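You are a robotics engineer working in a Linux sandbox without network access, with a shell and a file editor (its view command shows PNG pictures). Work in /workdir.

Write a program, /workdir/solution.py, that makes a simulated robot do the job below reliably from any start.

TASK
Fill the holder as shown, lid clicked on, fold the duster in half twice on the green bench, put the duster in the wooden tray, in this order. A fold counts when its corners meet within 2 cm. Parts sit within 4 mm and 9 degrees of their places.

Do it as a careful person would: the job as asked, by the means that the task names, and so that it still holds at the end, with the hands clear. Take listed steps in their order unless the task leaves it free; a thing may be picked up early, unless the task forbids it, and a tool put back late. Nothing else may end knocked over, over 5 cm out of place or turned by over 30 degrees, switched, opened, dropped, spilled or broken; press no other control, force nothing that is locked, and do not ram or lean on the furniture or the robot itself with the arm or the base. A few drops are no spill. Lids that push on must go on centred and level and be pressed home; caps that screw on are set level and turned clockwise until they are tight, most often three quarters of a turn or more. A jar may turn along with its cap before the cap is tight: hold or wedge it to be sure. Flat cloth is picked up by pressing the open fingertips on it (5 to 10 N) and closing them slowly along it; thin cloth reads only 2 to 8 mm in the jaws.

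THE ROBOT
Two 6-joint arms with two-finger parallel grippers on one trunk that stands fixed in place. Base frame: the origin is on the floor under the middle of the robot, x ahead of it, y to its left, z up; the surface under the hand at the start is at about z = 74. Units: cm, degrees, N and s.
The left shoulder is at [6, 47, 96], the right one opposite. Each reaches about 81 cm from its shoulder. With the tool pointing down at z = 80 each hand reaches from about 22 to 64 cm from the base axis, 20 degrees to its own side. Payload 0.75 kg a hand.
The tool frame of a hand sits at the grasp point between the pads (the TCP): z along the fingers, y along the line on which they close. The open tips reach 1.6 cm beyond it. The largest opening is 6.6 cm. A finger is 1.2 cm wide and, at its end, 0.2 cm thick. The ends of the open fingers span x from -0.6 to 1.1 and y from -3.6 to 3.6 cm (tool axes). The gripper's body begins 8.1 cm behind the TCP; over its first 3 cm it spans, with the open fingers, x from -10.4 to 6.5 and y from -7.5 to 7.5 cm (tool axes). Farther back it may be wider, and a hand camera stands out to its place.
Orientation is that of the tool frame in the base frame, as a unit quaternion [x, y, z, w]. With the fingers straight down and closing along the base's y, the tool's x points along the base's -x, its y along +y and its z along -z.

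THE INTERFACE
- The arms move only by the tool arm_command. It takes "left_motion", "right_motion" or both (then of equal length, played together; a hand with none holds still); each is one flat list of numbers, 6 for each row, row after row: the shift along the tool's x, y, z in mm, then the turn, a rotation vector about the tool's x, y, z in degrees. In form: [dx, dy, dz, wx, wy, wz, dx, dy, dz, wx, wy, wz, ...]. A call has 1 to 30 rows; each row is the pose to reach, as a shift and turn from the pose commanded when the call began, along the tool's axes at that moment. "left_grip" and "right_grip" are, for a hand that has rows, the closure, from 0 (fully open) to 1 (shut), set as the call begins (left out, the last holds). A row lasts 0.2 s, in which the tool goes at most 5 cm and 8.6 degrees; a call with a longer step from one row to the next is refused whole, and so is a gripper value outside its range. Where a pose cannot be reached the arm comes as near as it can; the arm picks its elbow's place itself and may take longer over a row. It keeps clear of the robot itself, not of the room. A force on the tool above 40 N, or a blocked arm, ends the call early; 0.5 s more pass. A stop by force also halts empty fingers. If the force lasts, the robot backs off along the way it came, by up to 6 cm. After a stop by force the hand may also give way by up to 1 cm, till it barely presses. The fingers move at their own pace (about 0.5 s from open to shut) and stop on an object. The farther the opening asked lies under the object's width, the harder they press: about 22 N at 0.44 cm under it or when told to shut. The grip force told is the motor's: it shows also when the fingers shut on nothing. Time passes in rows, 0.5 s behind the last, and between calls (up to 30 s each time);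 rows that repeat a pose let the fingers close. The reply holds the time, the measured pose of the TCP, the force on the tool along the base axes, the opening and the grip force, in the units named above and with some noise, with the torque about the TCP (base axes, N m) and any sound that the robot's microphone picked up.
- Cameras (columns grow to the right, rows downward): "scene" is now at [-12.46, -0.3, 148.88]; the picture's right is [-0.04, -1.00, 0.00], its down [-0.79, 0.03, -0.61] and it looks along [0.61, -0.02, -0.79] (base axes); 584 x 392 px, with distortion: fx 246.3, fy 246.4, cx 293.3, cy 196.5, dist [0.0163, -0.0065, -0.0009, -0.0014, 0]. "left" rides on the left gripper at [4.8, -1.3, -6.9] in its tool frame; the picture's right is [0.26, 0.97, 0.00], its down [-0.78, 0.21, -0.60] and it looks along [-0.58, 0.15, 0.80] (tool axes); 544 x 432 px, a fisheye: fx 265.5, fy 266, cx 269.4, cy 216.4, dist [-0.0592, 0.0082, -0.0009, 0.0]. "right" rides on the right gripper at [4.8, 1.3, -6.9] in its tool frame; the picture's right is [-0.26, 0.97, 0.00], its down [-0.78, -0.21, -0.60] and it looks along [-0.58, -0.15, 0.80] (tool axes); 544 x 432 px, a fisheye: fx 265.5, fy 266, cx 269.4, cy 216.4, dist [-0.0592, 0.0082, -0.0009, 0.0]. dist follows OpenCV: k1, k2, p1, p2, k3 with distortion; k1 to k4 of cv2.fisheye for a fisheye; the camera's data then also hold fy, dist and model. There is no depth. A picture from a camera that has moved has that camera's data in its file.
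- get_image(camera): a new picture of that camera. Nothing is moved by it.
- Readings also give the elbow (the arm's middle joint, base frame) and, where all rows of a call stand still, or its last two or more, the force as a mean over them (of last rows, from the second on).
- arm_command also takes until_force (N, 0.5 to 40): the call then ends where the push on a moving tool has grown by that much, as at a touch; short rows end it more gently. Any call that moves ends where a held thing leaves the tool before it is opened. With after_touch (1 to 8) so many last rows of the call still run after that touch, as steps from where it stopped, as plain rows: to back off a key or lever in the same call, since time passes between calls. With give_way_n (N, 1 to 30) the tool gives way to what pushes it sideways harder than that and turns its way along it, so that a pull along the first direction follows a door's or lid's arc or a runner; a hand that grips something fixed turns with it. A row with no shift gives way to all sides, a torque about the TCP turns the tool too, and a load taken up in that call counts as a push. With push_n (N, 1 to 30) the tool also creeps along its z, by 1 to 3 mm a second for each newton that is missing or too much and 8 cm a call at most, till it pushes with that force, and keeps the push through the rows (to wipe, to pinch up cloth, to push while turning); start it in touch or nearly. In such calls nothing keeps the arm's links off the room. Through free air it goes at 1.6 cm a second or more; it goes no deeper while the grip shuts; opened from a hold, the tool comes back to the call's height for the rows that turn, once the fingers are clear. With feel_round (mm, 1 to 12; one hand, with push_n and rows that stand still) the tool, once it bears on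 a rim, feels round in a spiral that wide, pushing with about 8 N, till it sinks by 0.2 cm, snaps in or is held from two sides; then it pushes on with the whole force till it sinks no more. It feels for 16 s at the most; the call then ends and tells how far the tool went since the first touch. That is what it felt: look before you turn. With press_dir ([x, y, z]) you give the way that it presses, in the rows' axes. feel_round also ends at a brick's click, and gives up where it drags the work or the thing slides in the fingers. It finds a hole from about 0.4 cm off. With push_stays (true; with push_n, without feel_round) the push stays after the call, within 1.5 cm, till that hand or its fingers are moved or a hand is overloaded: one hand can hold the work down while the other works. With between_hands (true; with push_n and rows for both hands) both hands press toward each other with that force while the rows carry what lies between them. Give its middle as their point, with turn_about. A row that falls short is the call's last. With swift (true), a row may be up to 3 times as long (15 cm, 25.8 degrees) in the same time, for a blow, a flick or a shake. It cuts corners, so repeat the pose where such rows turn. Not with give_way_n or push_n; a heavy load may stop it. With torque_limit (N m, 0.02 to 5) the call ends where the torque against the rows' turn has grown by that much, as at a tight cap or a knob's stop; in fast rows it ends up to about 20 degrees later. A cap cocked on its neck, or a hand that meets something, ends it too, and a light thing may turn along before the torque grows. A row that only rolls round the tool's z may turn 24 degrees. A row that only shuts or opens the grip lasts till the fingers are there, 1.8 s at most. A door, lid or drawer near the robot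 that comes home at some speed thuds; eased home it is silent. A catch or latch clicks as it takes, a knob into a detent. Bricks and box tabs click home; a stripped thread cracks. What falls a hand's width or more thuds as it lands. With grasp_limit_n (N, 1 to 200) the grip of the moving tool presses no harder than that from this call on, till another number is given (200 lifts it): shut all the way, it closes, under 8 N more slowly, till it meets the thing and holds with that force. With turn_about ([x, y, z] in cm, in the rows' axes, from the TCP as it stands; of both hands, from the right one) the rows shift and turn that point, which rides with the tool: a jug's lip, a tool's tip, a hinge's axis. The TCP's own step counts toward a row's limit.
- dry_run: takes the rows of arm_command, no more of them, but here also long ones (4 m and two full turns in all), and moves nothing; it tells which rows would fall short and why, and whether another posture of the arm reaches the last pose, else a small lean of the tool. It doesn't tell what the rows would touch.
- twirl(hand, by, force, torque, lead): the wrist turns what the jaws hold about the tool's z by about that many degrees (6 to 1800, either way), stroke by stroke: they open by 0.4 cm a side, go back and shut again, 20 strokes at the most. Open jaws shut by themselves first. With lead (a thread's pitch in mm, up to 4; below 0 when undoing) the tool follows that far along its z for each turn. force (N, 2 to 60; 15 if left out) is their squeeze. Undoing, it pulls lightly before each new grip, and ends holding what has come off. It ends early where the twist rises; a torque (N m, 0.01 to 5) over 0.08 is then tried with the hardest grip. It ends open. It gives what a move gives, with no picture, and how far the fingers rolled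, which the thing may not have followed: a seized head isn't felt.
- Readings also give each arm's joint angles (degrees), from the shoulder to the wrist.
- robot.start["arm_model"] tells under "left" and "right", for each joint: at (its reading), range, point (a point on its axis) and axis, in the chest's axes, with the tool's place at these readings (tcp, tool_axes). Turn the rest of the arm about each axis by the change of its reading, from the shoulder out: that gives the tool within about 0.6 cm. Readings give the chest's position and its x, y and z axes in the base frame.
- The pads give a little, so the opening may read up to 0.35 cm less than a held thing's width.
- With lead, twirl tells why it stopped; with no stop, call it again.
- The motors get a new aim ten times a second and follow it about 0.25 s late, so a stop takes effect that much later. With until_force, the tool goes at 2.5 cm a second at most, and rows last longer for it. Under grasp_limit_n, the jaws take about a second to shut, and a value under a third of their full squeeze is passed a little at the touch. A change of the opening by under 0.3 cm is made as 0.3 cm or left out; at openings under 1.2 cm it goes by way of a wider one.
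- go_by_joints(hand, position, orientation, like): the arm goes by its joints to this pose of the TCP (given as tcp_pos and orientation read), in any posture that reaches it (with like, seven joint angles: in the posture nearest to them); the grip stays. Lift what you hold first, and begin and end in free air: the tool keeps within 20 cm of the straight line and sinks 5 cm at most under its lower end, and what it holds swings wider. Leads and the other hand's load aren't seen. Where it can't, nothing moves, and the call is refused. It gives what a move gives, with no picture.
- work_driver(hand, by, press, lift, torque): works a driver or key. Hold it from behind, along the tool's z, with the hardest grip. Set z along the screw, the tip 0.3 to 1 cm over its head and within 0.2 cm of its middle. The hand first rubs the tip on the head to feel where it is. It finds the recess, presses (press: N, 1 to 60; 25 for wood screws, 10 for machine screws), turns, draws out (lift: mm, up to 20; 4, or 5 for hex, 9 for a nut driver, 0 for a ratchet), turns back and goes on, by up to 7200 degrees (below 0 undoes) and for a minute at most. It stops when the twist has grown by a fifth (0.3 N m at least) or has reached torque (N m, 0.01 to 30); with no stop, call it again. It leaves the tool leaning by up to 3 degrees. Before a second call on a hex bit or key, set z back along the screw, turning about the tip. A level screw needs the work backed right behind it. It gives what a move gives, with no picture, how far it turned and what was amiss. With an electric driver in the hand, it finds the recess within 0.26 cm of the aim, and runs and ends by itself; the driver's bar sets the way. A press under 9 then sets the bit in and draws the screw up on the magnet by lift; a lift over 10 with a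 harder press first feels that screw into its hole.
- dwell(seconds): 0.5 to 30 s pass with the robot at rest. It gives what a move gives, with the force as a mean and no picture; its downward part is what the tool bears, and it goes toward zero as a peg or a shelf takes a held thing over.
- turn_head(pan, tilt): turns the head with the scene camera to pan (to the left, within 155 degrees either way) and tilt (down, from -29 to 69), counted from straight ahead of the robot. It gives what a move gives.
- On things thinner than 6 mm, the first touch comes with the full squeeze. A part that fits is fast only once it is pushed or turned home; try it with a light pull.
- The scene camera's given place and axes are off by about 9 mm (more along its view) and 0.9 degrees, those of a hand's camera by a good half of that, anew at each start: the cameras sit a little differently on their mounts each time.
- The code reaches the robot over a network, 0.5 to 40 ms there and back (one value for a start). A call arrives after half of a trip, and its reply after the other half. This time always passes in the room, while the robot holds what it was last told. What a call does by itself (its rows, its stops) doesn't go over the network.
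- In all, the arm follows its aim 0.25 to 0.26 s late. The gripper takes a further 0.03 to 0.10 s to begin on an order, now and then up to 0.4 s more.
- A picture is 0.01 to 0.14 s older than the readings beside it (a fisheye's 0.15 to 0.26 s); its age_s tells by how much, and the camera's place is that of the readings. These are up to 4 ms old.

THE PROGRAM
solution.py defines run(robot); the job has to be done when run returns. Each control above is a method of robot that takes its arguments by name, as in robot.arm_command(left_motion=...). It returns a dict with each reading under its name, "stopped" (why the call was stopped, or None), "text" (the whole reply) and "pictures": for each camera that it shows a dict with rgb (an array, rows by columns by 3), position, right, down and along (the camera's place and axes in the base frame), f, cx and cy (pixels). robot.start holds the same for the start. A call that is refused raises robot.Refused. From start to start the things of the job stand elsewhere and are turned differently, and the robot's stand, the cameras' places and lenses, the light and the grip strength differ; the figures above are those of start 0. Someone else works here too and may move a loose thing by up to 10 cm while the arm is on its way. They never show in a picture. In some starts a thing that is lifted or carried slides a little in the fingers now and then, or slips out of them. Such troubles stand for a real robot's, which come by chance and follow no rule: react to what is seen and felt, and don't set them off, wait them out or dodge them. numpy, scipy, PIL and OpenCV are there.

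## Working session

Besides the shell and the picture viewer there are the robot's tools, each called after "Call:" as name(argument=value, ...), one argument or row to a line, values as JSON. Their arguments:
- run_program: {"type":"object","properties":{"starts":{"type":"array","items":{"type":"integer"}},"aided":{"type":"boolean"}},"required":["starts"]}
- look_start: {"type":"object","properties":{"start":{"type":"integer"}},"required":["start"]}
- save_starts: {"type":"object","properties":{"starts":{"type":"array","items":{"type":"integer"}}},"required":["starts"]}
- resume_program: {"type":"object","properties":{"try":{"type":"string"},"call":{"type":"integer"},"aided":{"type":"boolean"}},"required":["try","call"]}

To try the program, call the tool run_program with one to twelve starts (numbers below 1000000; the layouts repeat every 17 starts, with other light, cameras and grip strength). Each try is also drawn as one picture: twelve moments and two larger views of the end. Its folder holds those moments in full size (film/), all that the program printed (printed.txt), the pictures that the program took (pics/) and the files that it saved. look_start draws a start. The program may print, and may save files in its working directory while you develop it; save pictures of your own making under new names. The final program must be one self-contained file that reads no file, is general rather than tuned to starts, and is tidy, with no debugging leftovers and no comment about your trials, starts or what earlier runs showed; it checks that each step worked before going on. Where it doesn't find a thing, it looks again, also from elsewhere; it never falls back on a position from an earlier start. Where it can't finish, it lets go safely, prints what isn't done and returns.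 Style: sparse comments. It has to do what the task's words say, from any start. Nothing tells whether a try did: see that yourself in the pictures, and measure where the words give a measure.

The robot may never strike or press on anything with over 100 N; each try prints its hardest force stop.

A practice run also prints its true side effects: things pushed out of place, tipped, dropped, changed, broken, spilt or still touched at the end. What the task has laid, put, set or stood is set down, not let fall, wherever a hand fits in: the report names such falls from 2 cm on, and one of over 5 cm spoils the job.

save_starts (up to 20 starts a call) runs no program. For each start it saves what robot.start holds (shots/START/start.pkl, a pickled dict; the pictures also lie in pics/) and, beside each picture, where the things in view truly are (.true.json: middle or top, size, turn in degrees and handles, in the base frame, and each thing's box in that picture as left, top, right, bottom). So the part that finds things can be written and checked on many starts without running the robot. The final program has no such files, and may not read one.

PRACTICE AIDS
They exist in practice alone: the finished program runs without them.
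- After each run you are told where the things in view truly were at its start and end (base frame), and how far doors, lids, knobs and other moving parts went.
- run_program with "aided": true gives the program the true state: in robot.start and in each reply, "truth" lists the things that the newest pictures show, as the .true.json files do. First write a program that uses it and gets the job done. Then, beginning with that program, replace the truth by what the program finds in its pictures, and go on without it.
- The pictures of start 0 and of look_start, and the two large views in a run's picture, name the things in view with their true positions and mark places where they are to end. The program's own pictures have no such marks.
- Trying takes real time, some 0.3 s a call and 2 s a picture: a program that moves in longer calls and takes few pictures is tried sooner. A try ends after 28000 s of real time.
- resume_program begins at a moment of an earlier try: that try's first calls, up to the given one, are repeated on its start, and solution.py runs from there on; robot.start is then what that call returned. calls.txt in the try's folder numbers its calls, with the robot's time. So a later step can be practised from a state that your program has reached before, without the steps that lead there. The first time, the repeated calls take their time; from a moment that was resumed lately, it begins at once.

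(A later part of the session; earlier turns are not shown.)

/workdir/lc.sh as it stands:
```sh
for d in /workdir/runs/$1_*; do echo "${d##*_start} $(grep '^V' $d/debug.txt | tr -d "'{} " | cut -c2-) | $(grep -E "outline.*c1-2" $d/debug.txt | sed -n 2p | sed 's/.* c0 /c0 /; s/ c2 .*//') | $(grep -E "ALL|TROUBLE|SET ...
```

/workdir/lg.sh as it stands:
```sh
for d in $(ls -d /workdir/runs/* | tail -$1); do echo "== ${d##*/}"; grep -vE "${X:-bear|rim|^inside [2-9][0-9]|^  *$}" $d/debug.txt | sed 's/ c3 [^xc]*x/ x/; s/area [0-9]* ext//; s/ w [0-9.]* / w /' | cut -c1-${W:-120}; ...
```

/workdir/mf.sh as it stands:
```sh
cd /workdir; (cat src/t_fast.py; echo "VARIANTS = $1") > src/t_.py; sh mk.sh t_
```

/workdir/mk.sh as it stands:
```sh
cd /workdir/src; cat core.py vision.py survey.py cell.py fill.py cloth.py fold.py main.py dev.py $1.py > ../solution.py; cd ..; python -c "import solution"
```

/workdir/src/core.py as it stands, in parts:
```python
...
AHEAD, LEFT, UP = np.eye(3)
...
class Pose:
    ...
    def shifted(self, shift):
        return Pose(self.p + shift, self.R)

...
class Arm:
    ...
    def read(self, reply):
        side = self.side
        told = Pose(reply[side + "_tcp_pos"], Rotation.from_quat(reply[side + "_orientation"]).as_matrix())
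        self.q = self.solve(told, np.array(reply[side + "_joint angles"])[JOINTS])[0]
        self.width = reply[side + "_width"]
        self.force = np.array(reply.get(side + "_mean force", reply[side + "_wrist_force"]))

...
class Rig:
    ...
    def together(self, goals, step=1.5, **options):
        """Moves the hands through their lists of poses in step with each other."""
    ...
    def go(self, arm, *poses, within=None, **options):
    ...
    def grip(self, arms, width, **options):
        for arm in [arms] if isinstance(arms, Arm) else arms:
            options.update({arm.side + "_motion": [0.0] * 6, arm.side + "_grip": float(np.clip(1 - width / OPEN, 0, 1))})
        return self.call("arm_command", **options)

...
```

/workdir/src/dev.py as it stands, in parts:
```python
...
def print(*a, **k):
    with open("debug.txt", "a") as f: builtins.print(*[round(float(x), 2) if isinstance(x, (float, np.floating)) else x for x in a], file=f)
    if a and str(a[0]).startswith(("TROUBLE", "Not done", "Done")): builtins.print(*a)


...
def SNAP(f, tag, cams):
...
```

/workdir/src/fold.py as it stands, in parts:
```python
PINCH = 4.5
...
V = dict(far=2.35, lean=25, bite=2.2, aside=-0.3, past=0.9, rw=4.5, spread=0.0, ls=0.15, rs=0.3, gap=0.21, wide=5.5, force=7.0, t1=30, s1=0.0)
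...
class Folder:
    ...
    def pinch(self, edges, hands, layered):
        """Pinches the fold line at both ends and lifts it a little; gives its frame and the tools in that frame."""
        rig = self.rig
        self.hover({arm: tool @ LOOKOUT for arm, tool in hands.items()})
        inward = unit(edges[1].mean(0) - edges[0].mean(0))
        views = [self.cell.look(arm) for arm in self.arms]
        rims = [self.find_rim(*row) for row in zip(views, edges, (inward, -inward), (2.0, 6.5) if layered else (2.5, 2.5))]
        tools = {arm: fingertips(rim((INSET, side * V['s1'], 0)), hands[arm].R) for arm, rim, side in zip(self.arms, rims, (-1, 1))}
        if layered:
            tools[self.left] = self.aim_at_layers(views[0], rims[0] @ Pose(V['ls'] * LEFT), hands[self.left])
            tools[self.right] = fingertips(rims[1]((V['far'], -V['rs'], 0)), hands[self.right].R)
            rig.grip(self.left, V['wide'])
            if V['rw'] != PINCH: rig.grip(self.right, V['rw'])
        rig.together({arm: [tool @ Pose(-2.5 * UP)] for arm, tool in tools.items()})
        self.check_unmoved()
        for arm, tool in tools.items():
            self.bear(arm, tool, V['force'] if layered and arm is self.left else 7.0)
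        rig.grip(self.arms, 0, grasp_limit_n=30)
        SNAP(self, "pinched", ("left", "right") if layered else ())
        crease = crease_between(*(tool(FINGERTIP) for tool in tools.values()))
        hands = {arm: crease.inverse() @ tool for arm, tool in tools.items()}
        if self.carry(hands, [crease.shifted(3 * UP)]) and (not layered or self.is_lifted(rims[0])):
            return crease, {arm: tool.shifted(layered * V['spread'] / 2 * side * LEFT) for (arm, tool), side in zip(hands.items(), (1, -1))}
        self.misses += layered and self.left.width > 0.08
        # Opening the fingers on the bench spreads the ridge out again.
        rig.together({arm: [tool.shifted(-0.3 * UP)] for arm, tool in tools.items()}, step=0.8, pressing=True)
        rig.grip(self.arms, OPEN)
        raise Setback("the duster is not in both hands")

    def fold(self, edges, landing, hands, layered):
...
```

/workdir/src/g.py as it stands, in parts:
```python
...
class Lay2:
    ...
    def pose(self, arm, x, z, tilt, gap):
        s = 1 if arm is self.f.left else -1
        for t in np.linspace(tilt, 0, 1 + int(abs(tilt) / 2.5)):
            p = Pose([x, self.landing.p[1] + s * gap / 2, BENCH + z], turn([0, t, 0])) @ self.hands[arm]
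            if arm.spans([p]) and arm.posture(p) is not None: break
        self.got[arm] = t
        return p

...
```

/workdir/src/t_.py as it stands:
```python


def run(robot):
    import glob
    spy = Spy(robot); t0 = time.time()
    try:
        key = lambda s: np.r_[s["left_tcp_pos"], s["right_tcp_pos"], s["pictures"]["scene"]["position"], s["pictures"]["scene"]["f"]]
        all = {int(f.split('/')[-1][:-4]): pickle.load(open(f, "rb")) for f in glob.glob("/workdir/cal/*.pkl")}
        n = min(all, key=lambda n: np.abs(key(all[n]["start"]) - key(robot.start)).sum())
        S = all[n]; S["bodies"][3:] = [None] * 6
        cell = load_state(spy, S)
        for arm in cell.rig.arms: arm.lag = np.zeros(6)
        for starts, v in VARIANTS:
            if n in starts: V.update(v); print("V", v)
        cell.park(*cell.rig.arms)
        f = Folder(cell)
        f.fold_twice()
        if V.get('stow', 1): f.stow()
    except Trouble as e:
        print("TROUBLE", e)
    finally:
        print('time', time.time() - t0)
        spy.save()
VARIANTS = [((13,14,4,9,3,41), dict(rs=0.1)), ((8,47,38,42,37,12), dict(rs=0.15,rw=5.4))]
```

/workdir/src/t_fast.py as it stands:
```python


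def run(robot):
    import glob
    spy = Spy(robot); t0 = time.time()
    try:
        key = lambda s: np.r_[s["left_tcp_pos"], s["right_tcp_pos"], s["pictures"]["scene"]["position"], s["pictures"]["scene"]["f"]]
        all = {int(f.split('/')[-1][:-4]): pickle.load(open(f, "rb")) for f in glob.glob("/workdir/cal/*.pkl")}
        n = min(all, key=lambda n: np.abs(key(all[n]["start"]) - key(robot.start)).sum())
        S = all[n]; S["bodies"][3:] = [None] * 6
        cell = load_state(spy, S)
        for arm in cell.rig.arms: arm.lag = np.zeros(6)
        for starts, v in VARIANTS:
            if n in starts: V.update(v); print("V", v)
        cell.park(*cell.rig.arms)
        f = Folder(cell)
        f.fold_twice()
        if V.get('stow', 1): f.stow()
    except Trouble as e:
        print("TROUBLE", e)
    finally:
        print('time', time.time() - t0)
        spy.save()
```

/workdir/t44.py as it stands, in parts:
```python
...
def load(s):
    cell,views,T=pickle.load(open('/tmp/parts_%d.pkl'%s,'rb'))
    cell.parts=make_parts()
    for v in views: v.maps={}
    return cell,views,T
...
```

```bash
cd /workdir; cat > t57.py <<'E'
import sys,glob,re,numpy as np,pickle
for a in sys.argv[1:]:
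  for d in sorted(glob.glob('runs/%s_*'%a)):
    T=open(d+'/debug.txt').read().split('\n')
    ib=[i for i,l in enumerate(T) if 'band' in l]
    if not ib: continue
    i=ib[0]
    num=lambda l:[float(x) for x in re.findall(r'-?\d+\.?\d*',l)]
    rl,rr=num(T[i-2]),num(T[i-1]); band=num(T[i])
    bears=[num(l) for l in T[i+1:i+3] if 'bear' in l]
    o=[l for l in T[:i] if 'outline' in l][-1]; o=num(o.split('c3')[1].replace('c0','').replace('c1-2','').replace('c2',''))
    p=[l for l in T[i:] if 'pinched' in l]
    if len(bears)<2 or not p: continue
    p=num(p[0].split('c3')[1].replace('c0','').replace('c1-2','').replace('c2',''))
    res=[l for l in T if 'outline' in l and 'ALL' in l]
    mid=o[1]+o[7]/2
    print(d[5:].replace('_start','_').ljust(7),'ls %+.2f'%(rl[1]+bears[0][2]-mid),'ptp %.1f'%rl[3],'dx %+.2f'%bears[0][1],'tilt %+.2f F %4.1f'%(bears[0][4],bears[0][7]),'| c3 %+.1f c2 %+.1f c0 %+.1f c1 %+.1f'%(p[1]-o[1],p[1]+p[7]-o[1]-o[7],p[3]-o[3],p[5]-o[5]),'w %.2f %.2f'%(p[8],p[9]),re.sub('.* x ','',res[0]) if res else '')
E
python t57.py 101 102 103
```

```text
101_13  ls +0.06 ptp 0.5 dx +0.08 tilt +0.03 F  5.2 | c3 -1.8 c2 +2.4 c0 +0.1 c1 +0.0 w 0.79 0.20 0.7 1.0 -0.1 y 2.1 1.1 0.1 ALL 2.2
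101_14  ls -0.24 ptp 0.5 dx +0.01 tilt +0.05 F  9.4 | c3 -2.0 c2 +2.0 c0 +0.1 c1 -0.1 w 0.86 0.17 0.9 0.7 -0.1 y 1.4 0.8 0.3 ALL 1.7
101_3   ls +0.16 ptp 1.1 dx -0.02 tilt +0.07 F  9.8 | c3 -2.1 c2 +1.8 c0 +0.1 c1 +0.0 w 0.78 0.22 1.0 0.3 -0.5 y 1.5 0.6 0.2 ALL 2.0
101_37  ls -0.02 ptp 1.2 dx -0.02 tilt +0.04 F  7.2 | c3 -1.9 c2 +2.3 c0 -0.1 c1 -0.3 w 0.30 0.16 0.6 0.3 -0.5 y 1.2 1.0 0.4 ALL 1.4
101_4   ls -0.06 ptp 0.9 dx -0.05 tilt -0.19 F  8.6 | c3 -2.9 c2 +3.1 c0 +0.6 c1 +0.0 w 0.84 0.76 -1.5 -1.6 -0.6 y -1.8 -1.1 0.8 ALL 2.8
101_42  ls +0.60 ptp 0.4 dx -0.08 tilt +0.08 F  8.1 | c3 -1.9 c2 +1.9 c0 +0.0 c1 +0.1 w 0.28 0.18 0.2 0.2 -0.2 y 1.0 -0.4 -0.3 ALL 1.4
101_47  ls -0.16 ptp 0.1 dx +0.09 tilt +0.02 F  8.1 | c3 -3.2 c2 +2.6 c0 +0.8 c1 -0.5 w 0.76 0.18 -0.2 -1.0 -0.7 y 0.6 -1.8 -1.2 ALL 2.5
101_8   ls +0.53 ptp 0.0 dx -0.05 tilt +0.08 F  7.6 | c3 -3.0 c2 +1.4 c0 +0.6 c1 +0.3 w 0.33 0.17 -1.2 -2.0 -3.5 y -0.4 -1.3 -2.4 ALL 4.2
102_12  ls +0.06 ptp 0.6 dx +0.09 tilt -0.09 F  9.2 | c3 -1.9 c2 +2.4 c0 -0.5 c1 -0.2 w 0.24 0.24 0.1 -1.1 -1.5 y 1.0 0.4 -0.3 ALL 2.1
102_13  ls -0.05 ptp 0.2 dx +0.01 tilt -0.22 F  8.4 | c3 -2.1 c2 +2.1 c0 +0.1 c1 +1.3 w 0.26 0.17 0.4 1.1 -0.3 y 0.2 1.5 1.3 ALL 1.9
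102_14  ls -0.20 ptp 0.6 dx +0.01 tilt -0.04 F  5.8 | c3 -1.9 c2 +2.2 c0 +0.0 c1 -0.2 w 0.27 0.21 0.6 0.6 -0.2 y 1.2 0.5 0.8 ALL 1.3
102_3   ls +0.76 ptp 1.4 dx -0.09 tilt +0.15 F  6.5 | c3 -2.3 c2 +2.9 c0 +0.2 c1 -0.3 w 0.36 0.16 -0.7 -2.3 -3.4 y 1.5 0.5 0.6 ALL 3.5
102_37  ls -0.08 ptp 1.2 dx -0.00 tilt -0.15 F  5.8 | c3 -1.8 c2 +2.5 c0 -0.2 c1 -0.2 w 0.59 0.30 0.6 0 -1.0 y 1.0 1.1 0.8 ALL 1.6
102_38  ls +0.34 ptp 1.0 dx -0.03 tilt +0.05 F 10.1 | c3 -3.1 c2 +3.3 c0 +0.8 c1 +0.2 w 0.21 0.18 -0.4 -0.7 -1.1 y 0.7 -0.1 1.2 ALL 1.6
102_4   ls -0.00 ptp 0.8 dx -0.09 tilt -0.10 F  8.5 | c3 -2.0 c2 +2.1 c0 +0.1 c1 +0.0 w 0.46 0.22 0.3 0.4 -0.2 y 0.5 -0.3 0 ALL 0.9
102_41  ls +0.61 ptp 0.2 dx +0.05 tilt +0.21 F  7.5 | c3 -1.9 c2 +2.2 c0 +0.3 c1 -0.1 w 0.29 0.49 0.6 0.2 -0.3 y 1.1 4.5 4.0 ALL 4.5
102_42  ls +0.75 ptp 0.2 dx -0.09 tilt -0.00 F  6.7 | c3 -1.7 c2 +2.6 c0 +0.0 c1 +1.1 w 0.30 0.28 0.9 1.5 -0.2 y 1.4 0.6 0.2 ALL 1.7
102_47  ls -0.23 ptp 0.1 dx +0.01 tilt +0.21 F  6.3 | c3 -1.8 c2 +2.2 c0 +0.0 c1 -0.4 w 0.24 0.18 0.4 0.3 -0.2 y 1.1 -1.1 0.3 ALL 2.2
102_8   ls +0.72 ptp 0.1 dx -0.02 tilt -0.07 F  6.3 | c3 -1.8 c2 +2.2 c0 +0.0 c1 -0.2 w 0.30 0.76 0.5 0.5 0 y 0.7 -0.2 0.7 ALL 1.0
102_9   ls +0.10 ptp 0.5 dx +0.09 tilt +0.11 F  7.5 | c3 -2.0 c2 +2.1 c0 -0.1 c1 -0.3 w 0.44 0.20 0.1 -0.5 -0.1 y -1.7 -1.2 0.9 ALL 2.6
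103_12  ls +0.04 ptp 0.7 dx +0.03 tilt -0.06 F 10.9 | c3 -2.0 c2 +2.2 c0 -0.5 c1 +0.2 w 0.62 0.46 2.8 -0.7 -0.1 y 1.4 -2.7 -0.5 ALL 5.4
103_13  ls +0.25 ptp 0.1 dx -0.03 tilt +0.06 F  7.2 | c3 -1.8 c2 +2.4 c0 +0.0 c1 -0.2 w 0.26 0.20 0.3 0.3 -0.1 y 0.8 0.1 0.6 ALL 0.9
103_14  ls -0.27 ptp 0.1 dx -0.03 tilt -0.07 F  6.0 | c3 -1.9 c2 +2.2 c0 +0.0 c1 +0.0 w 0.49 0.25 0.6 0.8 -0.2 y 1.3 0.2 0.1 ALL 1.5
103_3   ls +0.40 ptp 0.7 dx +0.13 tilt +0.17 F  7.3 | c3 -1.8 c2 +2.5 c0 +0.0 c1 -0.3 w 0.24 0.16 0.5 0.1 -0.6 y 1.0 0.7 0.2 ALL 1.4
103_37  ls +0.01 ptp 1.2 dx +0.07 tilt -0.00 F  8.4 | c3 -1.9 c2 +2.0 c0 -0.3 c1 -0.2 w 0.78 0.27 0.5 -0.1 -0.9 y 0.9 0.1 -0.8 ALL 2.2
103_38  ls +0.44 ptp 0.9 dx +0.00 tilt -0.04 F  6.1 | c3 -3.1 c2 +3.9 c0 +0.7 c1 +1.2 w 0.24 0.72 -1.1 -1.3 -1.9 y -1.3 -0.2 0.3 ALL 1.9
103_4   ls +0.03 ptp 1.2 dx +0.05 tilt +0.03 F  8.0 | c3 -1.8 c2 +2.2 c0 -0.3 c1 +0.0 w 0.30 0.19 0.2 -0.1 -0.3 y -0.4 -1.0 0.2 ALL 1.2
103_41  ls +0.18 ptp 0.0 dx -0.17 tilt +0.04 F  8.6 | c3 -1.9 c2 +1.8 c0 -0.2 c1 +0.3 w 0.32 0.32 1.9 -1.8 -0.9 y 0.5 -4.2 0.3 ALL 6.0
103_42  ls +0.70 ptp 0.1 dx -0.12 tilt -0.05 F  6.4 | c3 -2.9 c2 +1.3 c0 +0.3 c1 +0.3 w 0.23 0.21 -1.1 -1.7 -3.6 y -0.1 -0.9 -2.2 ALL 4.2
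103_47  ls -0.27 ptp 0.5 dx +0.01 tilt -0.12 F  8.0 | c3 -2.0 c2 +2.1 c0 -0.1 c1 -0.1 w 0.53 0.18 0.4 1.4 -0.2 y 0.7 0.9 0.7 ALL 1.7
103_8   ls +0.62 ptp 0.1 dx -0.06 tilt +0.08 F  7.7 | c3 -1.8 c2 +2.4 c0 +0.0 c1 -0.4 w 0.30 0.33 0.2 0 -0.2 y 0.6 0.4 0.8 ALL 0.8
```

```bash
cd /workdir; grep -vE "time" runs/103_start9/debug.txt | sed 's/area [0-9]* ext//' | cut -c1-150 | head -22; grep -h -B3 "band" runs/10[123]_*/debug.txt | grep -E "rim|plan" | awk 'NR%3!=0' | cut -c1-42 | paste - - | sed 's/  rim//; s/ends.*//; s/plan .0. 0. 0..//' | sort -k9 | awk '{print $0}' | cut -c1-90 | head -0; for d in runs/10[123]_*; do echo -n "$(grep -B2 -m1 band $d/debug.txt | head -1 | cut -c8-19) "; done; python - <<'E'
import pickle,numpy as np
L=pickle.load(open('/workdir/runs/103_start9/log.pkl','rb'))['log']
for k in range(36,52):
    n,kw,r=L[k]
    if n=='arm_command': print(k,r['left_tcp_pos'],r['left_orientation'],{a:b for a,b in r.items() if not a.startswith(('left','right','chest','head','truth','pictures')) and b})
E
```

```text
V {'rs': 0.1}
4 outline  34.3 33.9 c3 59.7 15.0 c0 -34.2 -1.8 c1-2 -34.2 -1.8 c2 2.5 -34.3
plan [0. 0. 0.] [29.5 -5.5 74. ] [(-85, 0), (95, 0)]
  rim [43.01 13.37] ends 2 0.33
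  rim [ 45.36 -20.75] ends 2 0.18
   bear 0 [0.02 0.12 0.13] tilt -0.01 F [ 0.01 -0.8   9.71]
   bear 0 [-0.02 -0.16  0.11] tilt 0.11 F [-0.66 -0.86  8.56]
18 pinched c3 57.6 14.8 c0 -30 -1.5 c1-2 -29.7 -1.5 c2 2.4 -34.3 w 0.57 0.7
22 hanging c3 22.7 12.0 c0 -2.3 1.1 c1-2 -0.2 0.9 c2 -2.3 -34.2 w 0.2 0.2
30 outline  17.4 34.4 c3 28.5 12.2 c0 -0.2 0.9 c1-2 -0.3 0.9 c2 -0.5 -34.4
plan [0. 0. 0.] [28.14 -5.   74.  ] [(1, 25), (1, 0)]
  rim [27.25 -4.99] ends 2 0.09
  rim [44.62 -4.76] ends 2 0.29
  band [0.09 0.11] [1.38 1.63]
   #39 {'left hand out of reach, approached as far as the arm can': "row 6 (row 6: the arm would meet the robot's body; short by 1.5 cm and 1.0 degree
   #41 {'left hand out of reach, approached as far as the arm can': "row 1 (row 1: the arm would meet the robot's body; short by 2.7 cm and 1.0 degree
   #42 {'left hand out of reach, approached as far as the arm can': "row 1 (row 1: the arm would meet the robot's body; short by 2.9 cm and 1.0 degree
   #43 {'left hand out of reach, approached as far as the arm can': "row 1 (row 1: the arm would meet the robot's body; short by 2.9 cm and 1.0 degree
   #44 {'left hand out of reach, approached as far as the arm can': "row 1 (row 1: the arm would meet the robot's body; short by 2.8 cm and 1.0 degree
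   #45 {'left hand out of reach, approached as far as the arm can': "row 1 (row 1: the arm would meet the robot's body; short by 2.7 cm and 1.0 degree
  SETBACK the left hand can't get to the duster
52 outline  17.5 34.3 c3 28.5 12.2 c0 -0.2 0.9 c1-2 -0.3 0.9 c2 -0.5 -34.4
27.75 -1.58] 28.38 -3.33] 28.08 -3.75] 27.75 -3.41] 28.36 -5.3 ] 28.81 -5.01] 28.4  -1.95] 28.75 -4.94] 27.86 -4.77] 27.77 -1.87] 27.99 -3.28] 28.63 -3.43] 27.84 -3.9 ] 28.78 -5.37] 28.   -4.94] 27.88 -4.52] 28.15 -4.74] 28.68 -2.37] 28.   -4.88] 29.17 -6.86] 27.52 -5.15] 27.06 -2.35] 27.82 -3.57] 27.89 -3.66] 27.86 -3.8 ] 27.87 -4.86] 27.51 -5.48] 27.91 -5.43] 28.25 -4.46] 27.77 -2.17] 28.13 -4.79] 27.25 -4.99] 37 [23.55, -5.85, 85.0] [0.037, 0.964, 0.005, 0.264] {'t': 86.8}
38 [26.03, -5.72, 79.66] [0.064, 0.964, 0.003, 0.26] {'t': 88.6}
40 [26.06, -5.75, 79.66] [0.065, 0.963, 0.002, 0.26] {'t': 89.4}
41 [26.06, -5.74, 79.65] [0.065, 0.963, 0.003, 0.26] {'t': 90.1}
42 [26.07, -5.73, 79.63] [0.066, 0.963, 0.003, 0.26] {'t': 90.8}
43 [26.07, -5.72, 79.61] [0.066, 0.963, 0.003, 0.26] {'t': 91.5}
44 [26.08, -5.72, 79.57] [0.066, 0.963, 0.003, 0.26] {'t': 92.3}
45 [26.15, -5.17, 86.75] [0.06, 0.963, 0.015, 0.261] {'t': 94.6}
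46 [26.15, -5.18, 86.77] [0.059, 0.963, 0.015, 0.261] {'t': 96.9}
47 [26.15, 1.8, 88.63] [0.063, 0.964, 0.014, 0.258] {'t': 99.0}
48 [29.9, 52.57, 101.8] [0.031, 0.999, 0.04, -0.004] {'t': 105.0}
49 [29.9, 52.58, 101.78] [0.03, 0.999, 0.04, -0.004] {'t': 110.1}
```

```bash
cd /workdir; cp src/fold.py src/fold_103.py; python - <<'E'
s=open('src/fold.py').read()
s=s.replace("""            rig.grip(self.left, V['wide'])
            if V['rw'] != PINCH: rig.grip(self.right, V['rw'])
""","""            rig.go(self.left, tools[self.left].shifted(8 * UP))
        wide = dict(zip(self.arms, (V['wide'], V['rw']) if layered else (V['w1'], V['w1'])))
        for arm in self.arms:
            if wide[arm] != PINCH: rig.grip(arm, wide[arm])
""")
s=s.replace("""        rig.grip(self.arms, 0, grasp_limit_n=30)
        SNAP(self, "pinched",""","""        two = [arm for arm in self.arms if wide[arm] > 5.6]
        if two:
            rig.grip(two, wide[two[0]] - V['draw'], grasp_limit_n=30)
            rig.together({arm: [arm.pose.shifted(V['ease'] * UP)] for arm in two})
            if layered: SNAP(self, "eased", ("left",))
        rig.grip(self.arms, 0, grasp_limit_n=30)
        SNAP(self, "pinched",""")
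s=s.replace("rw=4.5,","rw=4.5, w1=4.5, draw=3.7, ease=0.15,")
open('src/fold.py','w').write(s)
E
sed -i 's/^    p=\[l for l in T\[i:\] if .pinched. in l\]/&/; s/T\[i+1:i+3\]/T[i+1:i+6]/' t57.py
sh mf.sh "[((13,42,4,9,12,38), dict(stow=0,rs=0.1,ls=0,wide=6.3)), ((8,47,14,3,37,44), dict(stow=0,rs=0.1,ls=0,wide=6.3,rw=6.3,w1=6.3))]"
```

```text
(no output)
```

Call:
run_program(
  starts=[13,14,4,8,9,3,47,38,42,37,12,44],
  aided=true,
)

```text
start 13: the program ran to its end; ended at 143 s after 64 calls; force stops 0; side effects: none; picture: runs/104_start13/film.png
truly, at the start (base frame, cm): polish tin middle [45.0, 33.1, 76.1], turned -153.0 degrees; lemon oil bottle middle [44.9, 61.3, 78.7], turned 135.0 degrees; round wax brush middle [48.6, 40.9, 79.6], turned -35.0 degrees; pale filler stick middle [49.1, 54.9, 77.1], turned -142.0 degrees; dark filler stick middle [36.3, 27.8, 77.1], turned -67.0 degrees; red lid middle [33.7, 49.2, 74.6], turned 39.0 degrees; duster middle [43.5, 4.9, 74.0], its own corners [[26.9, 23.7, 74.1], [25.1, -10.6, 74.1], [59.2, -13.1, 74.1], [61.0, 21.2, 74.1]], 100% lying open; green bench top [65.0, 7.0, 74.0], turned -90.0 degrees; wooden tray top [48.6, -33.5, 74.5], turned -78.0 degrees; wooden tray middle [48.6, -33.5, 75.5], turned -78.0 degrees
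truly, at the end (base frame, cm): polish tin middle [45.0, 33.1, 76.1], turned -153.0 degrees; lemon oil bottle middle [44.9, 61.3, 78.7], turned 135.0 degrees; round wax brush middle [48.6, 40.9, 79.6], turned -35.0 degrees; pale filler stick middle [49.1, 54.9, 77.1], turned -142.0 degrees; dark filler stick middle [36.3, 27.8, 77.1], turned -67.0 degrees; red lid middle [33.7, 49.2, 74.6], turned 39.0 degrees; duster middle [36.1, -8.9, 74.6], its own corners [[28.2, -0.2, 74.1], [27.7, -1.1, 74.1], [25.9, -2.8, 74.1], [29.5, 0.2, 74.2]], 29% lying open; green bench top [65.0, 7.0, 74.0], turned -90.0 degrees; wooden tray top [48.6, -33.5, 74.5], turned -78.0 degrees; wooden tray middle [48.6, -33.5, 75.5], turned -78.0 degrees

start 14: the program ran to its end; ended at 174 s after 79 calls; force stops 0; side effects: none; picture: runs/104_start14/film.png
truly, at the start (base frame, cm): polish tin middle [42.9, 17.9, 76.1], turned -173.0 degrees; lemon oil bottle middle [39.8, 43.7, 78.7], turned 147.0 degrees; round wax brush middle [44.9, 34.7, 79.6], turned -68.0 degrees; pale filler stick middle [45.1, 24.0, 77.1], turned -115.0 degrees; dark filler stick middle [28.2, 32.2, 77.1], turned -125.0 degrees; red lid middle [37.4, 34.0, 74.6], turned -174.0 degrees; duster middle [47.0, -3.1, 74.0], its own corners [[29.7, 14.9, 74.1], [29.4, -19.5, 74.1], [63.5, -20.3, 74.1], [63.8, 14.0, 74.1]], 100% lying open; green bench top [65.0, -3.0, 74.0], turned -90.0 degrees; wooden tray top [44.2, -36.3, 74.5], turned -78.0 degrees
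truly, at the end (base frame, cm): polish tin middle [42.9, 17.9, 76.1], turned -173.0 degrees; lemon oil bottle middle [39.8, 43.7, 78.7], turned 147.0 degrees; round wax brush middle [44.9, 34.7, 79.6], turned -68.0 degrees; pale filler stick middle [45.1, 24.0, 77.1], turned -115.0 degrees; dark filler stick middle [28.2, 32.2, 77.1], turned -125.0 degrees; red lid middle [37.4, 34.0, 74.6], turned -174.0 degrees; duster middle [37.3, -12.4, 74.8], its own corners [[28.6, -8.9, 74.1], [28.0, -5.8, 74.3], [27.7, -4.2, 74.1], [28.1, -6.4, 74.1]], 27% lying open; green bench top [65.0, -3.0, 74.0], turned -90.0 degrees; wooden tray top [44.2, -36.3, 74.5], turned -78.0 degrees; wooden tray middle [44.2, -36.3, 75.5], turned -78.0 degrees

start 4: the program ran to its end; ended at 151 s after 73 calls; force stops 0; side effects: none; picture: runs/104_start4/film.png
truly, at the start (base frame, cm): polish tin middle [45.1, 20.2, 76.1], turned 174.0 degrees; lemon oil bottle middle [28.2, 36.7, 78.7], turned 114.0 degrees; round wax brush middle [55.0, 48.4, 79.6], turned 48.0 degrees; pale filler stick middle [42.3, 38.7, 77.1], turned -110.0 degrees; dark filler stick middle [47.3, 27.7, 77.1], turned 65.0 degrees; red lid middle [36.2, 23.6, 74.6], turned 104.0 degrees; duster middle [43.7, -6.0, 74.0], its own corners [[26.7, 12.4, 74.1], [25.7, -22.0, 74.1], [59.9, -23.5, 74.1], [60.7, 10.7, 74.1]], 100% lying open; green bench top [65.0, -3.0, 74.0], turned -90.0 degrees; wooden tray top [55.1, -39.1, 74.5], turned -94.0 degrees
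truly, at the end (base frame, cm): polish tin middle [45.1, 20.2, 76.1], turned 174.0 degrees; lemon oil bottle middle [28.2, 36.7, 78.7], turned 114.0 degrees; round wax brush middle [55.0, 48.4, 79.6], turned 48.0 degrees; pale filler stick middle [42.3, 38.7, 77.1], turned -110.0 degrees; dark filler stick middle [47.3, 27.7, 77.1], turned 65.0 degrees; red lid middle [36.2, 23.6, 74.6], turned 104.0 degrees; duster middle [33.6, -9.4, 75.0], its own corners [[28.3, 3.5, 74.1], [30.6, 5.0, 74.1], [22.7, -18.0, 73.8], [32.7, -13.6, 74.0]], 35% lying open; green bench top [65.0, -3.0, 74.0], turned -90.0 degrees; wooden tray top [55.1, -39.1, 74.5], turned -94.0 degrees; wooden tray middle [55.1, -39.1, 75.5], turned -94.0 degrees

start 8: the program ran to its end; ended at 155 s after 76 calls; force stops 0; side effects: none; picture: runs/104_start8/film.png
truly, at the start (base frame, cm): polish tin middle [40.7, 20.7, 76.1], turned -104.0 degrees; lemon oil bottle middle [41.3, 39.5, 78.7], turned -97.0 degrees; round wax brush middle [49.6, 29.5, 79.6], turned 103.0 degrees; pale filler stick middle [37.8, 32.3, 77.1], turned 117.0 degrees; dark filler stick middle [56.9, 46.0, 77.1], turned -82.0 degrees; red lid middle [29.5, 40.2, 74.6], turned 76.0 degrees; duster middle [47.6, -4.9, 74.0], its own corners [[30.5, 13.4, 74.1], [29.7, -20.9, 74.1], [63.8, -22.4, 74.1], [64.6, 11.8, 74.1]], 100% lying open; green bench top [65.0, -3.0, 74.0], turned -90.0 degrees; wooden tray top [55.9, -43.3, 74.5], turned -63.0 degrees
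truly, at the end (base frame, cm): polish tin middle [40.7, 20.7, 76.1], turned -104.0 degrees; lemon oil bottle middle [41.3, 39.5, 78.7], turned -97.0 degrees; round wax brush middle [49.6, 29.5, 79.6], turned 103.0 degrees; pale filler stick middle [37.8, 32.3, 77.1], turned 117.0 degrees; dark filler stick middle [56.9, 46.0, 77.1], turned -82.0 degrees; red lid middle [29.5, 40.2, 74.6], turned 76.0 degrees; duster middle [36.5, -6.3, 75.1], its own corners [[28.7, 1.9, 74.1], [27.5, -0.6, 74.3], [29.4, 3.0, 74.1], [28.9, 1.3, 74.2]], 24% lying open; green bench top [65.0, -3.0, 74.0], turned -90.0 degrees; wooden tray top [55.9, -43.3, 74.5], turned -63.0 degrees; wooden tray middle [55.9, -43.3, 75.5], turned -63.0 degrees

start 9: the program ran to its end; ended at 449 s after 237 calls; force stops 0; side effects: none; picture: runs/104_start9/film.png
truly, at the start (base frame, cm): polish tin middle [40.1, 29.4, 76.1], turned 36.0 degrees; lemon oil bottle middle [41.5, 17.8, 78.7], turned 180.0 degrees; round wax brush middle [41.0, 39.8, 79.6], turned -85.0 degrees; pale filler stick middle [32.5, 30.5, 77.1], turned -55.0 degrees; dark filler stick middle [47.7, 43.1, 77.1], turned 42.0 degrees; red lid middle [41.7, 47.8, 74.6], turned 80.0 degrees; duster middle [44.3, -3.4, 74.0], its own corners [[25.5, 13.2, 74.1], [28.0, -21.1, 74.1], [62.2, -19.3, 74.1], [59.7, 15.0, 74.1]], 100% lying open; green bench top [65.0, -3.0, 74.0], turned -90.0 degrees; wooden tray top [55.9, -44.2, 74.5], turned -75.0 degrees
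truly, at the end (base frame, cm): polish tin middle [40.1, 29.4, 76.1], turned 36.0 degrees; lemon oil bottle middle [41.5, 17.8, 78.7], turned 180.0 degrees; round wax brush middle [41.0, 39.8, 79.6], turned -85.0 degrees; pale filler stick middle [32.5, 30.5, 77.1], turned -55.0 degrees; dark filler stick middle [47.7, 43.1, 77.1], turned 42.0 degrees; red lid middle [41.7, 47.8, 74.6], turned 80.0 degrees; duster middle [36.1, -5.2, 74.1], its own corners [[28.6, 12.9, 74.1], [27.8, -21.4, 74.2], [27.8, -22.4, 74.1], [28.5, 12.0, 74.1]], 54% lying open; green bench top [65.0, -3.0, 74.0], turned -90.0 degrees; wooden tray top [55.9, -44.2, 74.5], turned -75.0 degrees; wooden tray middle [55.9, -44.2, 75.5], turned -75.0 degrees
TROUBLE the duster can't be picked up

start 3: the program ran to its end; ended at 154 s after 77 calls; force stops 0; side effects: none; picture: runs/104_start3/film.png
truly, at the start (base frame, cm): polish tin middle [36.4, 29.0, 76.1], turned -5.0 degrees; lemon oil bottle middle [26.7, 48.6, 78.7], turned 24.0 degrees; round wax brush middle [24.7, 40.5, 79.6], turned -137.0 degrees; pale filler stick middle [30.2, 33.5, 77.1], turned -83.0 degrees; dark filler stick middle [39.6, 57.8, 77.1], turned -53.0 degrees; red lid middle [27.3, 26.4, 74.6], turned 106.0 degrees; duster middle [39.9, 1.3, 74.0], its own corners [[20.8, 17.4, 74.1], [24.1, -16.8, 74.1], [58.1, -14.1, 74.1], [54.8, 20.0, 74.1]], 100% lying open; green bench top [60.0, 2.0, 74.0], turned -90.0 degrees; wooden tray middle [47.4, -35.8, 75.5], turned -75.0 degrees
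truly, at the end (base frame, cm): polish tin middle [36.4, 29.0, 76.1], turned -5.0 degrees; lemon oil bottle middle [26.7, 48.6, 78.7], turned 24.0 degrees; round wax brush middle [24.7, 40.5, 79.6], turned -137.0 degrees; pale filler stick middle [30.2, 33.5, 77.1], turned -83.0 degrees; dark filler stick middle [39.6, 57.8, 77.1], turned -53.0 degrees; red lid middle [27.3, 26.4, 74.6], turned 106.0 degrees; duster middle [36.5, -7.2, 74.5], its own corners [[27.9, 0.1, 74.1], [26.8, -1.3, 74.2], [26.3, -1.0, 74.1], [28.8, 0.8, 74.2]], 27% lying open; green bench top [60.0, 2.0, 74.0], turned -90.0 degrees; wooden tray top [47.4, -35.8, 74.5], turned -75.0 degrees; wooden tray middle [47.4, -35.8, 75.5], turned -75.0 degrees

start 47: the program ran to its end; ended at 147 s after 74 calls; force stops 0; side effects: none; picture: runs/104_start47/film.png
truly, at the start (base frame, cm): polish tin middle [45.0, 33.1, 76.1], turned -153.0 degrees; lemon oil bottle middle [44.9, 61.2, 78.7], turned 135.0 degrees; round wax brush middle [48.6, 40.9, 79.6], turned -35.0 degrees; pale filler stick middle [49.1, 54.9, 77.1], turned -142.0 degrees; dark filler stick middle [36.3, 27.8, 77.1], turned -67.0 degrees; red lid middle [33.7, 49.2, 74.6], turned 39.0 degrees; duster middle [43.5, 4.9, 74.0], its own corners [[26.9, 23.7, 74.1], [25.1, -10.6, 74.1], [59.2, -13.1, 74.1], [61.0, 21.2, 74.1]], 100% lying open; green bench top [65.0, 7.0, 74.0], turned -90.0 degrees; wooden tray top [48.5, -33.5, 74.5], turned -78.0 degrees; wooden tray middle [48.5, -33.5, 75.5], turned -78.0 degrees
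truly, at the end (base frame, cm): polish tin middle [45.0, 33.1, 76.1], turned -153.0 degrees; lemon oil bottle middle [44.9, 61.2, 78.7], turned 135.0 degrees; round wax brush middle [48.6, 40.9, 79.6], turned -35.0 degrees; pale filler stick middle [49.1, 54.9, 77.1], turned -142.0 degrees; dark filler stick middle [36.3, 27.8, 77.1], turned -67.0 degrees; red lid middle [33.7, 49.2, 74.6], turned 39.0 degrees; duster middle [36.0, -8.2, 74.9], its own corners [[28.6, 1.2, 74.1], [28.0, -0.8, 74.3], [29.8, 1.8, 74.1], [28.1, -1.1, 74.2]], 26% lying open; green bench top [65.0, 7.0, 74.0], turned -90.0 degrees; wooden tray top [48.5, -33.5, 74.5], turned -78.0 degrees; wooden tray middle [48.5, -33.5, 75.5], turned -78.0 degrees

start 38: the program ran to its end; ended at 147 s after 69 calls; force stops 0; side effects: none; picture: runs/104_start38/film.png
truly, at the start (base frame, cm): polish tin middle [45.1, 20.2, 76.1], turned 174.0 degrees; lemon oil bottle middle [28.3, 36.7, 78.7], turned 114.0 degrees; round wax brush middle [55.0, 48.4, 79.6], turned 48.0 degrees; pale filler stick middle [42.3, 38.7, 77.1], turned -110.0 degrees; dark filler stick middle [47.3, 27.7, 77.1], turned 65.0 degrees; red lid middle [36.2, 23.6, 74.6], turned 104.0 degrees; duster middle [43.7, -6.0, 74.0], its own corners [[26.7, 12.4, 74.1], [25.7, -22.0, 74.1], [59.9, -23.6, 74.1], [60.7, 10.7, 74.1]], 100% lying open; green bench top [65.0, -3.0, 74.0], turned -90.0 degrees; wooden tray top [55.1, -39.1, 74.5], turned -94.0 degrees
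truly, at the end (base frame, cm): polish tin middle [45.1, 20.2, 76.1], turned 174.0 degrees; lemon oil bottle middle [28.3, 36.7, 78.7], turned 114.0 degrees; round wax brush middle [55.0, 48.4, 79.6], turned 48.0 degrees; pale filler stick middle [42.3, 38.7, 77.1], turned -110.0 degrees; dark filler stick middle [47.3, 27.7, 77.1], turned 65.0 degrees; red lid middle [36.2, 23.6, 74.6], turned 104.0 degrees; duster middle [36.1, -5.4, 74.7], its own corners [[27.6, 2.2, 74.1], [28.4, 1.7, 74.4], [28.8, 3.9, 74.2], [29.2, 3.4, 74.1]], 25% lying open; green bench top [65.0, -3.0, 74.0], turned -90.0 degrees; wooden tray top [55.1, -39.1, 74.5], turned -94.0 degrees; wooden tray middle [55.1, -39.1, 75.5], turned -94.0 degrees

start 42: the program ran to its end; ended at 154 s after 76 calls; force stops 0; side effects: none; picture: runs/104_start42/film.png
truly, at the start (base frame, cm): polish tin middle [40.7, 20.7, 76.1], turned -104.0 degrees; lemon oil bottle middle [41.3, 39.5, 78.7], turned -97.0 degrees; round wax brush middle [49.6, 29.5, 79.6], turned 103.0 degrees; pale filler stick middle [37.8, 32.3, 77.1], turned 117.0 degrees; dark filler stick middle [56.9, 46.0, 77.1], turned -82.0 degrees; red lid middle [29.5, 40.2, 74.6], turned 76.0 degrees; duster middle [47.6, -4.9, 74.0], its own corners [[30.5, 13.4, 74.1], [29.7, -20.9, 74.1], [63.8, -22.4, 74.1], [64.6, 11.9, 74.1]], 100% lying open; green bench top [65.0, -3.0, 74.0], turned -90.0 degrees; wooden tray top [55.9, -43.3, 74.5], turned -63.0 degrees
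truly, at the end (base frame, cm): polish tin middle [40.7, 20.7, 76.1], turned -104.0 degrees; lemon oil bottle middle [41.3, 39.5, 78.7], turned -97.0 degrees; round wax brush middle [49.6, 29.5, 79.6], turned 103.0 degrees; pale filler stick middle [37.8, 32.3, 77.1], turned 117.0 degrees; dark filler stick middle [56.9, 46.0, 77.1], turned -82.0 degrees; red lid middle [29.5, 40.2, 74.6], turned 76.0 degrees; duster middle [35.0, -6.7, 74.5], its own corners [[26.6, 0.1, 74.1], [26.5, 1.1, 74.3], [25.0, 0.6, 74.1], [28.5, 2.1, 74.1]], 29% lying open; green bench top [65.0, -3.0, 74.0], turned -90.0 degrees; wooden tray top [55.9, -43.3, 74.5], turned -63.0 degrees; wooden tray middle [55.9, -43.3, 75.5], turned -63.0 degrees

start 37: the program ran to its end; ended at 157 s after 79 calls; force stops 0; side effects: none; picture: runs/104_start37/film.png
truly, at the start (base frame, cm): polish tin middle [36.4, 29.0, 76.1], turned -5.0 degrees; lemon oil bottle middle [26.7, 48.6, 78.7], turned 24.0 degrees; round wax brush middle [24.7, 40.5, 79.6], turned -137.0 degrees; pale filler stick middle [30.2, 33.5, 77.1], turned -83.0 degrees; dark filler stick middle [39.6, 57.8, 77.1], turned -53.0 degrees; red lid middle [27.3, 26.4, 74.6], turned 106.0 degrees; duster middle [39.9, 1.3, 74.0], its own corners [[20.8, 17.4, 74.1], [24.0, -16.8, 74.1], [58.1, -14.2, 74.1], [54.8, 20.0, 74.1]], 100% lying open; green bench top [60.0, 2.0, 74.0], turned -90.0 degrees; wooden tray top [47.4, -35.8, 74.5], turned -75.0 degrees
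truly, at the end (base frame, cm): polish tin middle [36.4, 29.0, 76.1], turned -5.0 degrees; lemon oil bottle middle [26.7, 48.6, 78.7], turned 24.0 degrees; round wax brush middle [24.7, 40.5, 79.6], turned -137.0 degrees; pale filler stick middle [30.2, 33.5, 77.1], turned -83.0 degrees; dark filler stick middle [39.6, 57.8, 77.1], turned -53.0 degrees; red lid middle [27.3, 26.4, 74.6], turned 106.0 degrees; duster middle [36.8, -5.1, 74.5], its own corners [[29.1, 3.1, 74.1], [30.3, 4.3, 74.3], [29.7, 4.2, 74.3], [30.5, 3.6, 74.2]], 27% lying open; green bench top [60.0, 2.0, 74.0], turned -90.0 degrees; wooden tray top [47.4, -35.8, 74.5], turned -75.0 degrees; wooden tray middle [47.4, -35.8, 75.5], turned -75.0 degrees

start 12: the program ran to its end; ended at 164 s after 69 calls; force stops 0; side effects: none; picture: runs/104_start12/film.png
truly, at the start (base frame, cm): polish tin middle [27.4, 36.7, 76.1], turned -134.0 degrees; lemon oil bottle middle [26.7, 26.8, 78.7], turned 75.0 degrees; round wax brush middle [38.6, 44.1, 79.6], turned 120.0 degrees; pale filler stick middle [32.4, 51.0, 77.1], turned -79.0 degrees; dark filler stick middle [37.2, 35.7, 77.1], turned 15.0 degrees; red lid middle [31.7, 19.6, 74.6], turned 16.0 degrees; duster middle [40.2, -0.9, 74.0], its own corners [[23.2, 17.5, 74.1], [22.2, -16.9, 74.1], [56.4, -18.5, 74.1], [57.2, 15.8, 74.1]], 100% lying open; green bench top [60.0, -3.0, 74.0], turned -90.0 degrees; wooden tray top [51.3, -44.4, 74.5], turned -96.0 degrees
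truly, at the end (base frame, cm): polish tin middle [27.4, 36.7, 76.1], turned -134.0 degrees; lemon oil bottle middle [26.7, 26.8, 78.7], turned 75.0 degrees; round wax brush middle [38.6, 44.1, 79.6], turned 120.0 degrees; pale filler stick middle [32.4, 51.0, 77.1], turned -79.0 degrees; dark filler stick middle [37.2, 35.7, 77.1], turned 15.0 degrees; red lid middle [31.7, 19.6, 74.6], turned 16.0 degrees; duster middle [36.7, -8.3, 75.1], its own corners [[27.4, -1.9, 74.1], [28.5, -1.5, 74.4], [29.2, -0.3, 74.2], [28.6, -1.8, 74.2]], 25% lying open; green bench top [60.0, -3.0, 74.0], turned -90.0 degrees; wooden tray top [51.3, -44.4, 74.5], turned -96.0 degrees; wooden tray middle [51.3, -44.4, 75.5], turned -96.0 degrees

start 44: the program ran to its end; ended at 153 s after 74 calls; force stops 0; side effects: none; picture: runs/104_start44/film.png
truly, at the start (base frame, cm): polish tin middle [39.9, 10.6, 76.1], turned 103.0 degrees; lemon oil bottle middle [42.5, 20.4, 78.7], turned 161.0 degrees; round wax brush middle [31.6, 20.5, 79.6], turned 103.0 degrees; pale filler stick middle [33.5, 12.0, 77.1], turned -106.0 degrees; dark filler stick middle [31.2, 25.6, 77.1], turned -178.0 degrees; red lid middle [32.7, 31.7, 74.6], turned -170.0 degrees; duster middle [47.2, -11.3, 74.0], its own corners [[31.1, 7.9, 74.1], [28.5, -26.4, 74.1], [62.5, -29.6, 74.1], [65.1, 4.6, 74.1]], 100% lying open; green bench top [65.0, -13.0, 74.0], turned -90.0 degrees; wooden tray top [47.5, -51.8, 74.5], turned -89.0 degrees; wooden tray middle [47.5, -51.8, 75.5], turned -89.0 degrees
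truly, at the end (base frame, cm): polish tin middle [39.7, 10.7, 76.1], turned 104.0 degrees; lemon oil bottle middle [42.5, 20.4, 78.7], turned 161.0 degrees; round wax brush middle [31.6, 20.5, 79.6], turned 103.0 degrees; pale filler stick middle [33.5, 12.0, 77.1], turned -106.0 degrees; dark filler stick middle [31.2, 25.6, 77.1], turned -178.0 degrees; red lid middle [32.7, 31.7, 74.6], turned -170.0 degrees; duster middle [37.8, -12.7, 74.8], its own corners [[30.7, -6.3, 74.1], [27.8, -6.6, 74.2], [26.9, -4.9, 74.1], [30.8, -5.3, 74.1]], 28% lying open; green bench top [65.0, -13.0, 74.0], turned -90.0 degrees; wooden tray top [47.5, -51.8, 74.5], turned -89.0 degrees; wooden tray middle [47.5, -51.8, 75.5], turned -89.0 degrees
```

```bash
cd /workdir; sh lc.sh 104; python t57.py 104 | cut -c1-105
```

```text
12 stow:0,rs:0.1,ls:0,wide:6.3 | c0 -0.2 0.9 c1-2 -0.3 0.9 | x -1.2 -0.1 0.6 y -0.1 0.3 1.5 ALL 2.4|
13 stow:0,rs:0.1,ls:0,wide:6.3 | c0 -0.2 0.7 c1-2 0.1 0.7 | x -1.3 -1.8 -3.6 y -0.4 -1.3 -3.0 ALL 4.7|
14 stow:0,rs:0.1,ls:0,wide:6.3,rw:6.3,w1:6.3 | c0 -0.2 0.6 c1-2 -0.1 0.6 | x 0.5 -0.1 -0.4 y -2.5 0.6 2.2 ALL 4.8|
3 stow:0,rs:0.1,ls:0,wide:6.3,rw:6.3,w1:6.3 | c0 -0.5 0.8 c1-2 -0.3 0.7 | x -0.9 -2.0 -2.5 y -0.7 -2.1 -1.8 ALL 3.1|
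37 stow:0,rs:0.1,ls:0,wide:6.3,rw:6.3,w1:6.3 | c0 -0.4 1.0 c1-2 -0.3 0.9 | x -1.4 -0.2 -0.8 y -0.5 0.7 0.6 ALL 1.7|
38 stow:0,rs:0.1,ls:0,wide:6.3 | c0 -0.3 0.8 c1-2 0 0.7 | x -1.6 -0.8 -0.4 y -1.2 -1.7 0.5 ALL 2.2|
4 stow:0,rs:0.1,ls:0,wide:6.3 | c0 -0.4 0.7 c1-2 0.1 0.6 | 
42 stow:0,rs:0.1,ls:0,wide:6.3 | c0 -0.3 0.8 c1-2 -0.2 0.7 | x -1.9 -2.0 -3.5 y -2.0 -1.0 -1.5 ALL 3.8|
44 stow:0,rs:0.1,ls:0,wide:6.3,rw:6.3,w1:6.3 | c0 -0.2 0.8 c1-2 -0.1 0.7 | x -0.1 -3.0 -3.9 y -1.0 -1.3 0.4 ALL 4.0|
47 stow:0,rs:0.1,ls:0,wide:6.3,rw:6.3,w1:6.3 | c0 -0.4 0.6 c1-2 -0.1 0.5 | x 0.5 -0.1 1.7 y 2.3 0.3 2.9 ALL 3.4|
8 stow:0,rs:0.1,ls:0,wide:6.3,rw:6.3,w1:6.3 | c0 -0.2 0.8 c1-2 0 0.7 | x -0.2 -1.4 0.5 y 0.6 -1.9 1.7 ALL 4.1|
9 stow:0,rs:0.1,ls:0,wide:6.3 | c0 0.1 0.9 c1-2 0 1.0 |  SETBACK the left hand can't get to the duster| SETBACK the left hand can't get to the duster| SETBACK the left hand can't get to the duster| SETBACK the left hand can't get to the duster| SETBACK the left hand can't get to the duster| SETBACK the left hand can't get to the duster| SETBACK the left hand can't get to the duster| SETBACK the left hand can't get to the duster| SETBACK the left hand can't get to the duster|TROUBLE the duster can't be picked up|
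104_12  ls +0.09 ptp 0.8 dx +0.07 tilt +0.11 F  6.6 | c3 -3.7 c2 +5.1 c0 +0.8 c1 +1.8 w 0.24 0.41 -1.2 -0
104_13  ls +0.02 ptp 0.1 dx -0.02 tilt +0.03 F  6.5 | c3 -3.5 c2 +1.6 c0 +0.8 c1 -0.4 w 0.26 0.53 -1.3 -1
104_14  ls -0.37 ptp 0.2 dx -0.03 tilt +0.06 F  7.2 | c3 -2.0 c2 +2.2 c0 -0.5 c1 +1.0 w 0.19 0.25 0.5 -0.
104_3   ls +0.21 ptp 0.9 dx +0.02 tilt -0.11 F  7.7 | c3 -3.3 c2 +2.7 c0 +0.5 c1 +0.0 w 0.28 0.22 -0.9 -2
104_37  ls +0.05 ptp 1.2 dx -0.02 tilt -0.11 F  7.3 | c3 -3.8 c2 +3.7 c0 +1.0 c1 -0.1 w 0.35 0.16 -1.4 -0
104_38  ls +0.12 ptp 0.6 dx +0.06 tilt +0.01 F  8.0 | c3 -3.5 c2 +3.9 c0 +0.9 c1 -0.2 w 0.29 0.18 -1.6 -0
104_4   ls -0.15 ptp 1.1 dx -0.18 tilt -0.16 F  8.6 | c3 -2.0 c2 +2.0 c0 -0.1 c1 +0.7 w 1.00 0.70 
104_42  ls +0.65 ptp 0.1 dx -0.01 tilt +0.16 F  5.3 | c3 -3.2 c2 +1.3 c0 +0.8 c1 +0.1 w 0.21 0.28 -1.9 -2
104_44  ls +0.83 ptp 2.1 dx +0.06 tilt -0.13 F  8.6 | c3 -2.6 c2 +3.1 c0 -0.2 c1 +1.1 w 0.19 0.23 -0.1 -3
104_47  ls -0.18 ptp 0.2 dx -0.06 tilt +0.02 F  7.9 | c3 -1.1 c2 +3.9 c0 -0.5 c1 -1.6 w 0.16 0.16 0.5 -0.
104_8   ls +0.66 ptp 0.4 dx -0.06 tilt +0.14 F  6.4 | c3 -2.1 c2 +4.5 c0 -0.1 c1 -0.7 w 0.26 0.23 -0.2 -1
```

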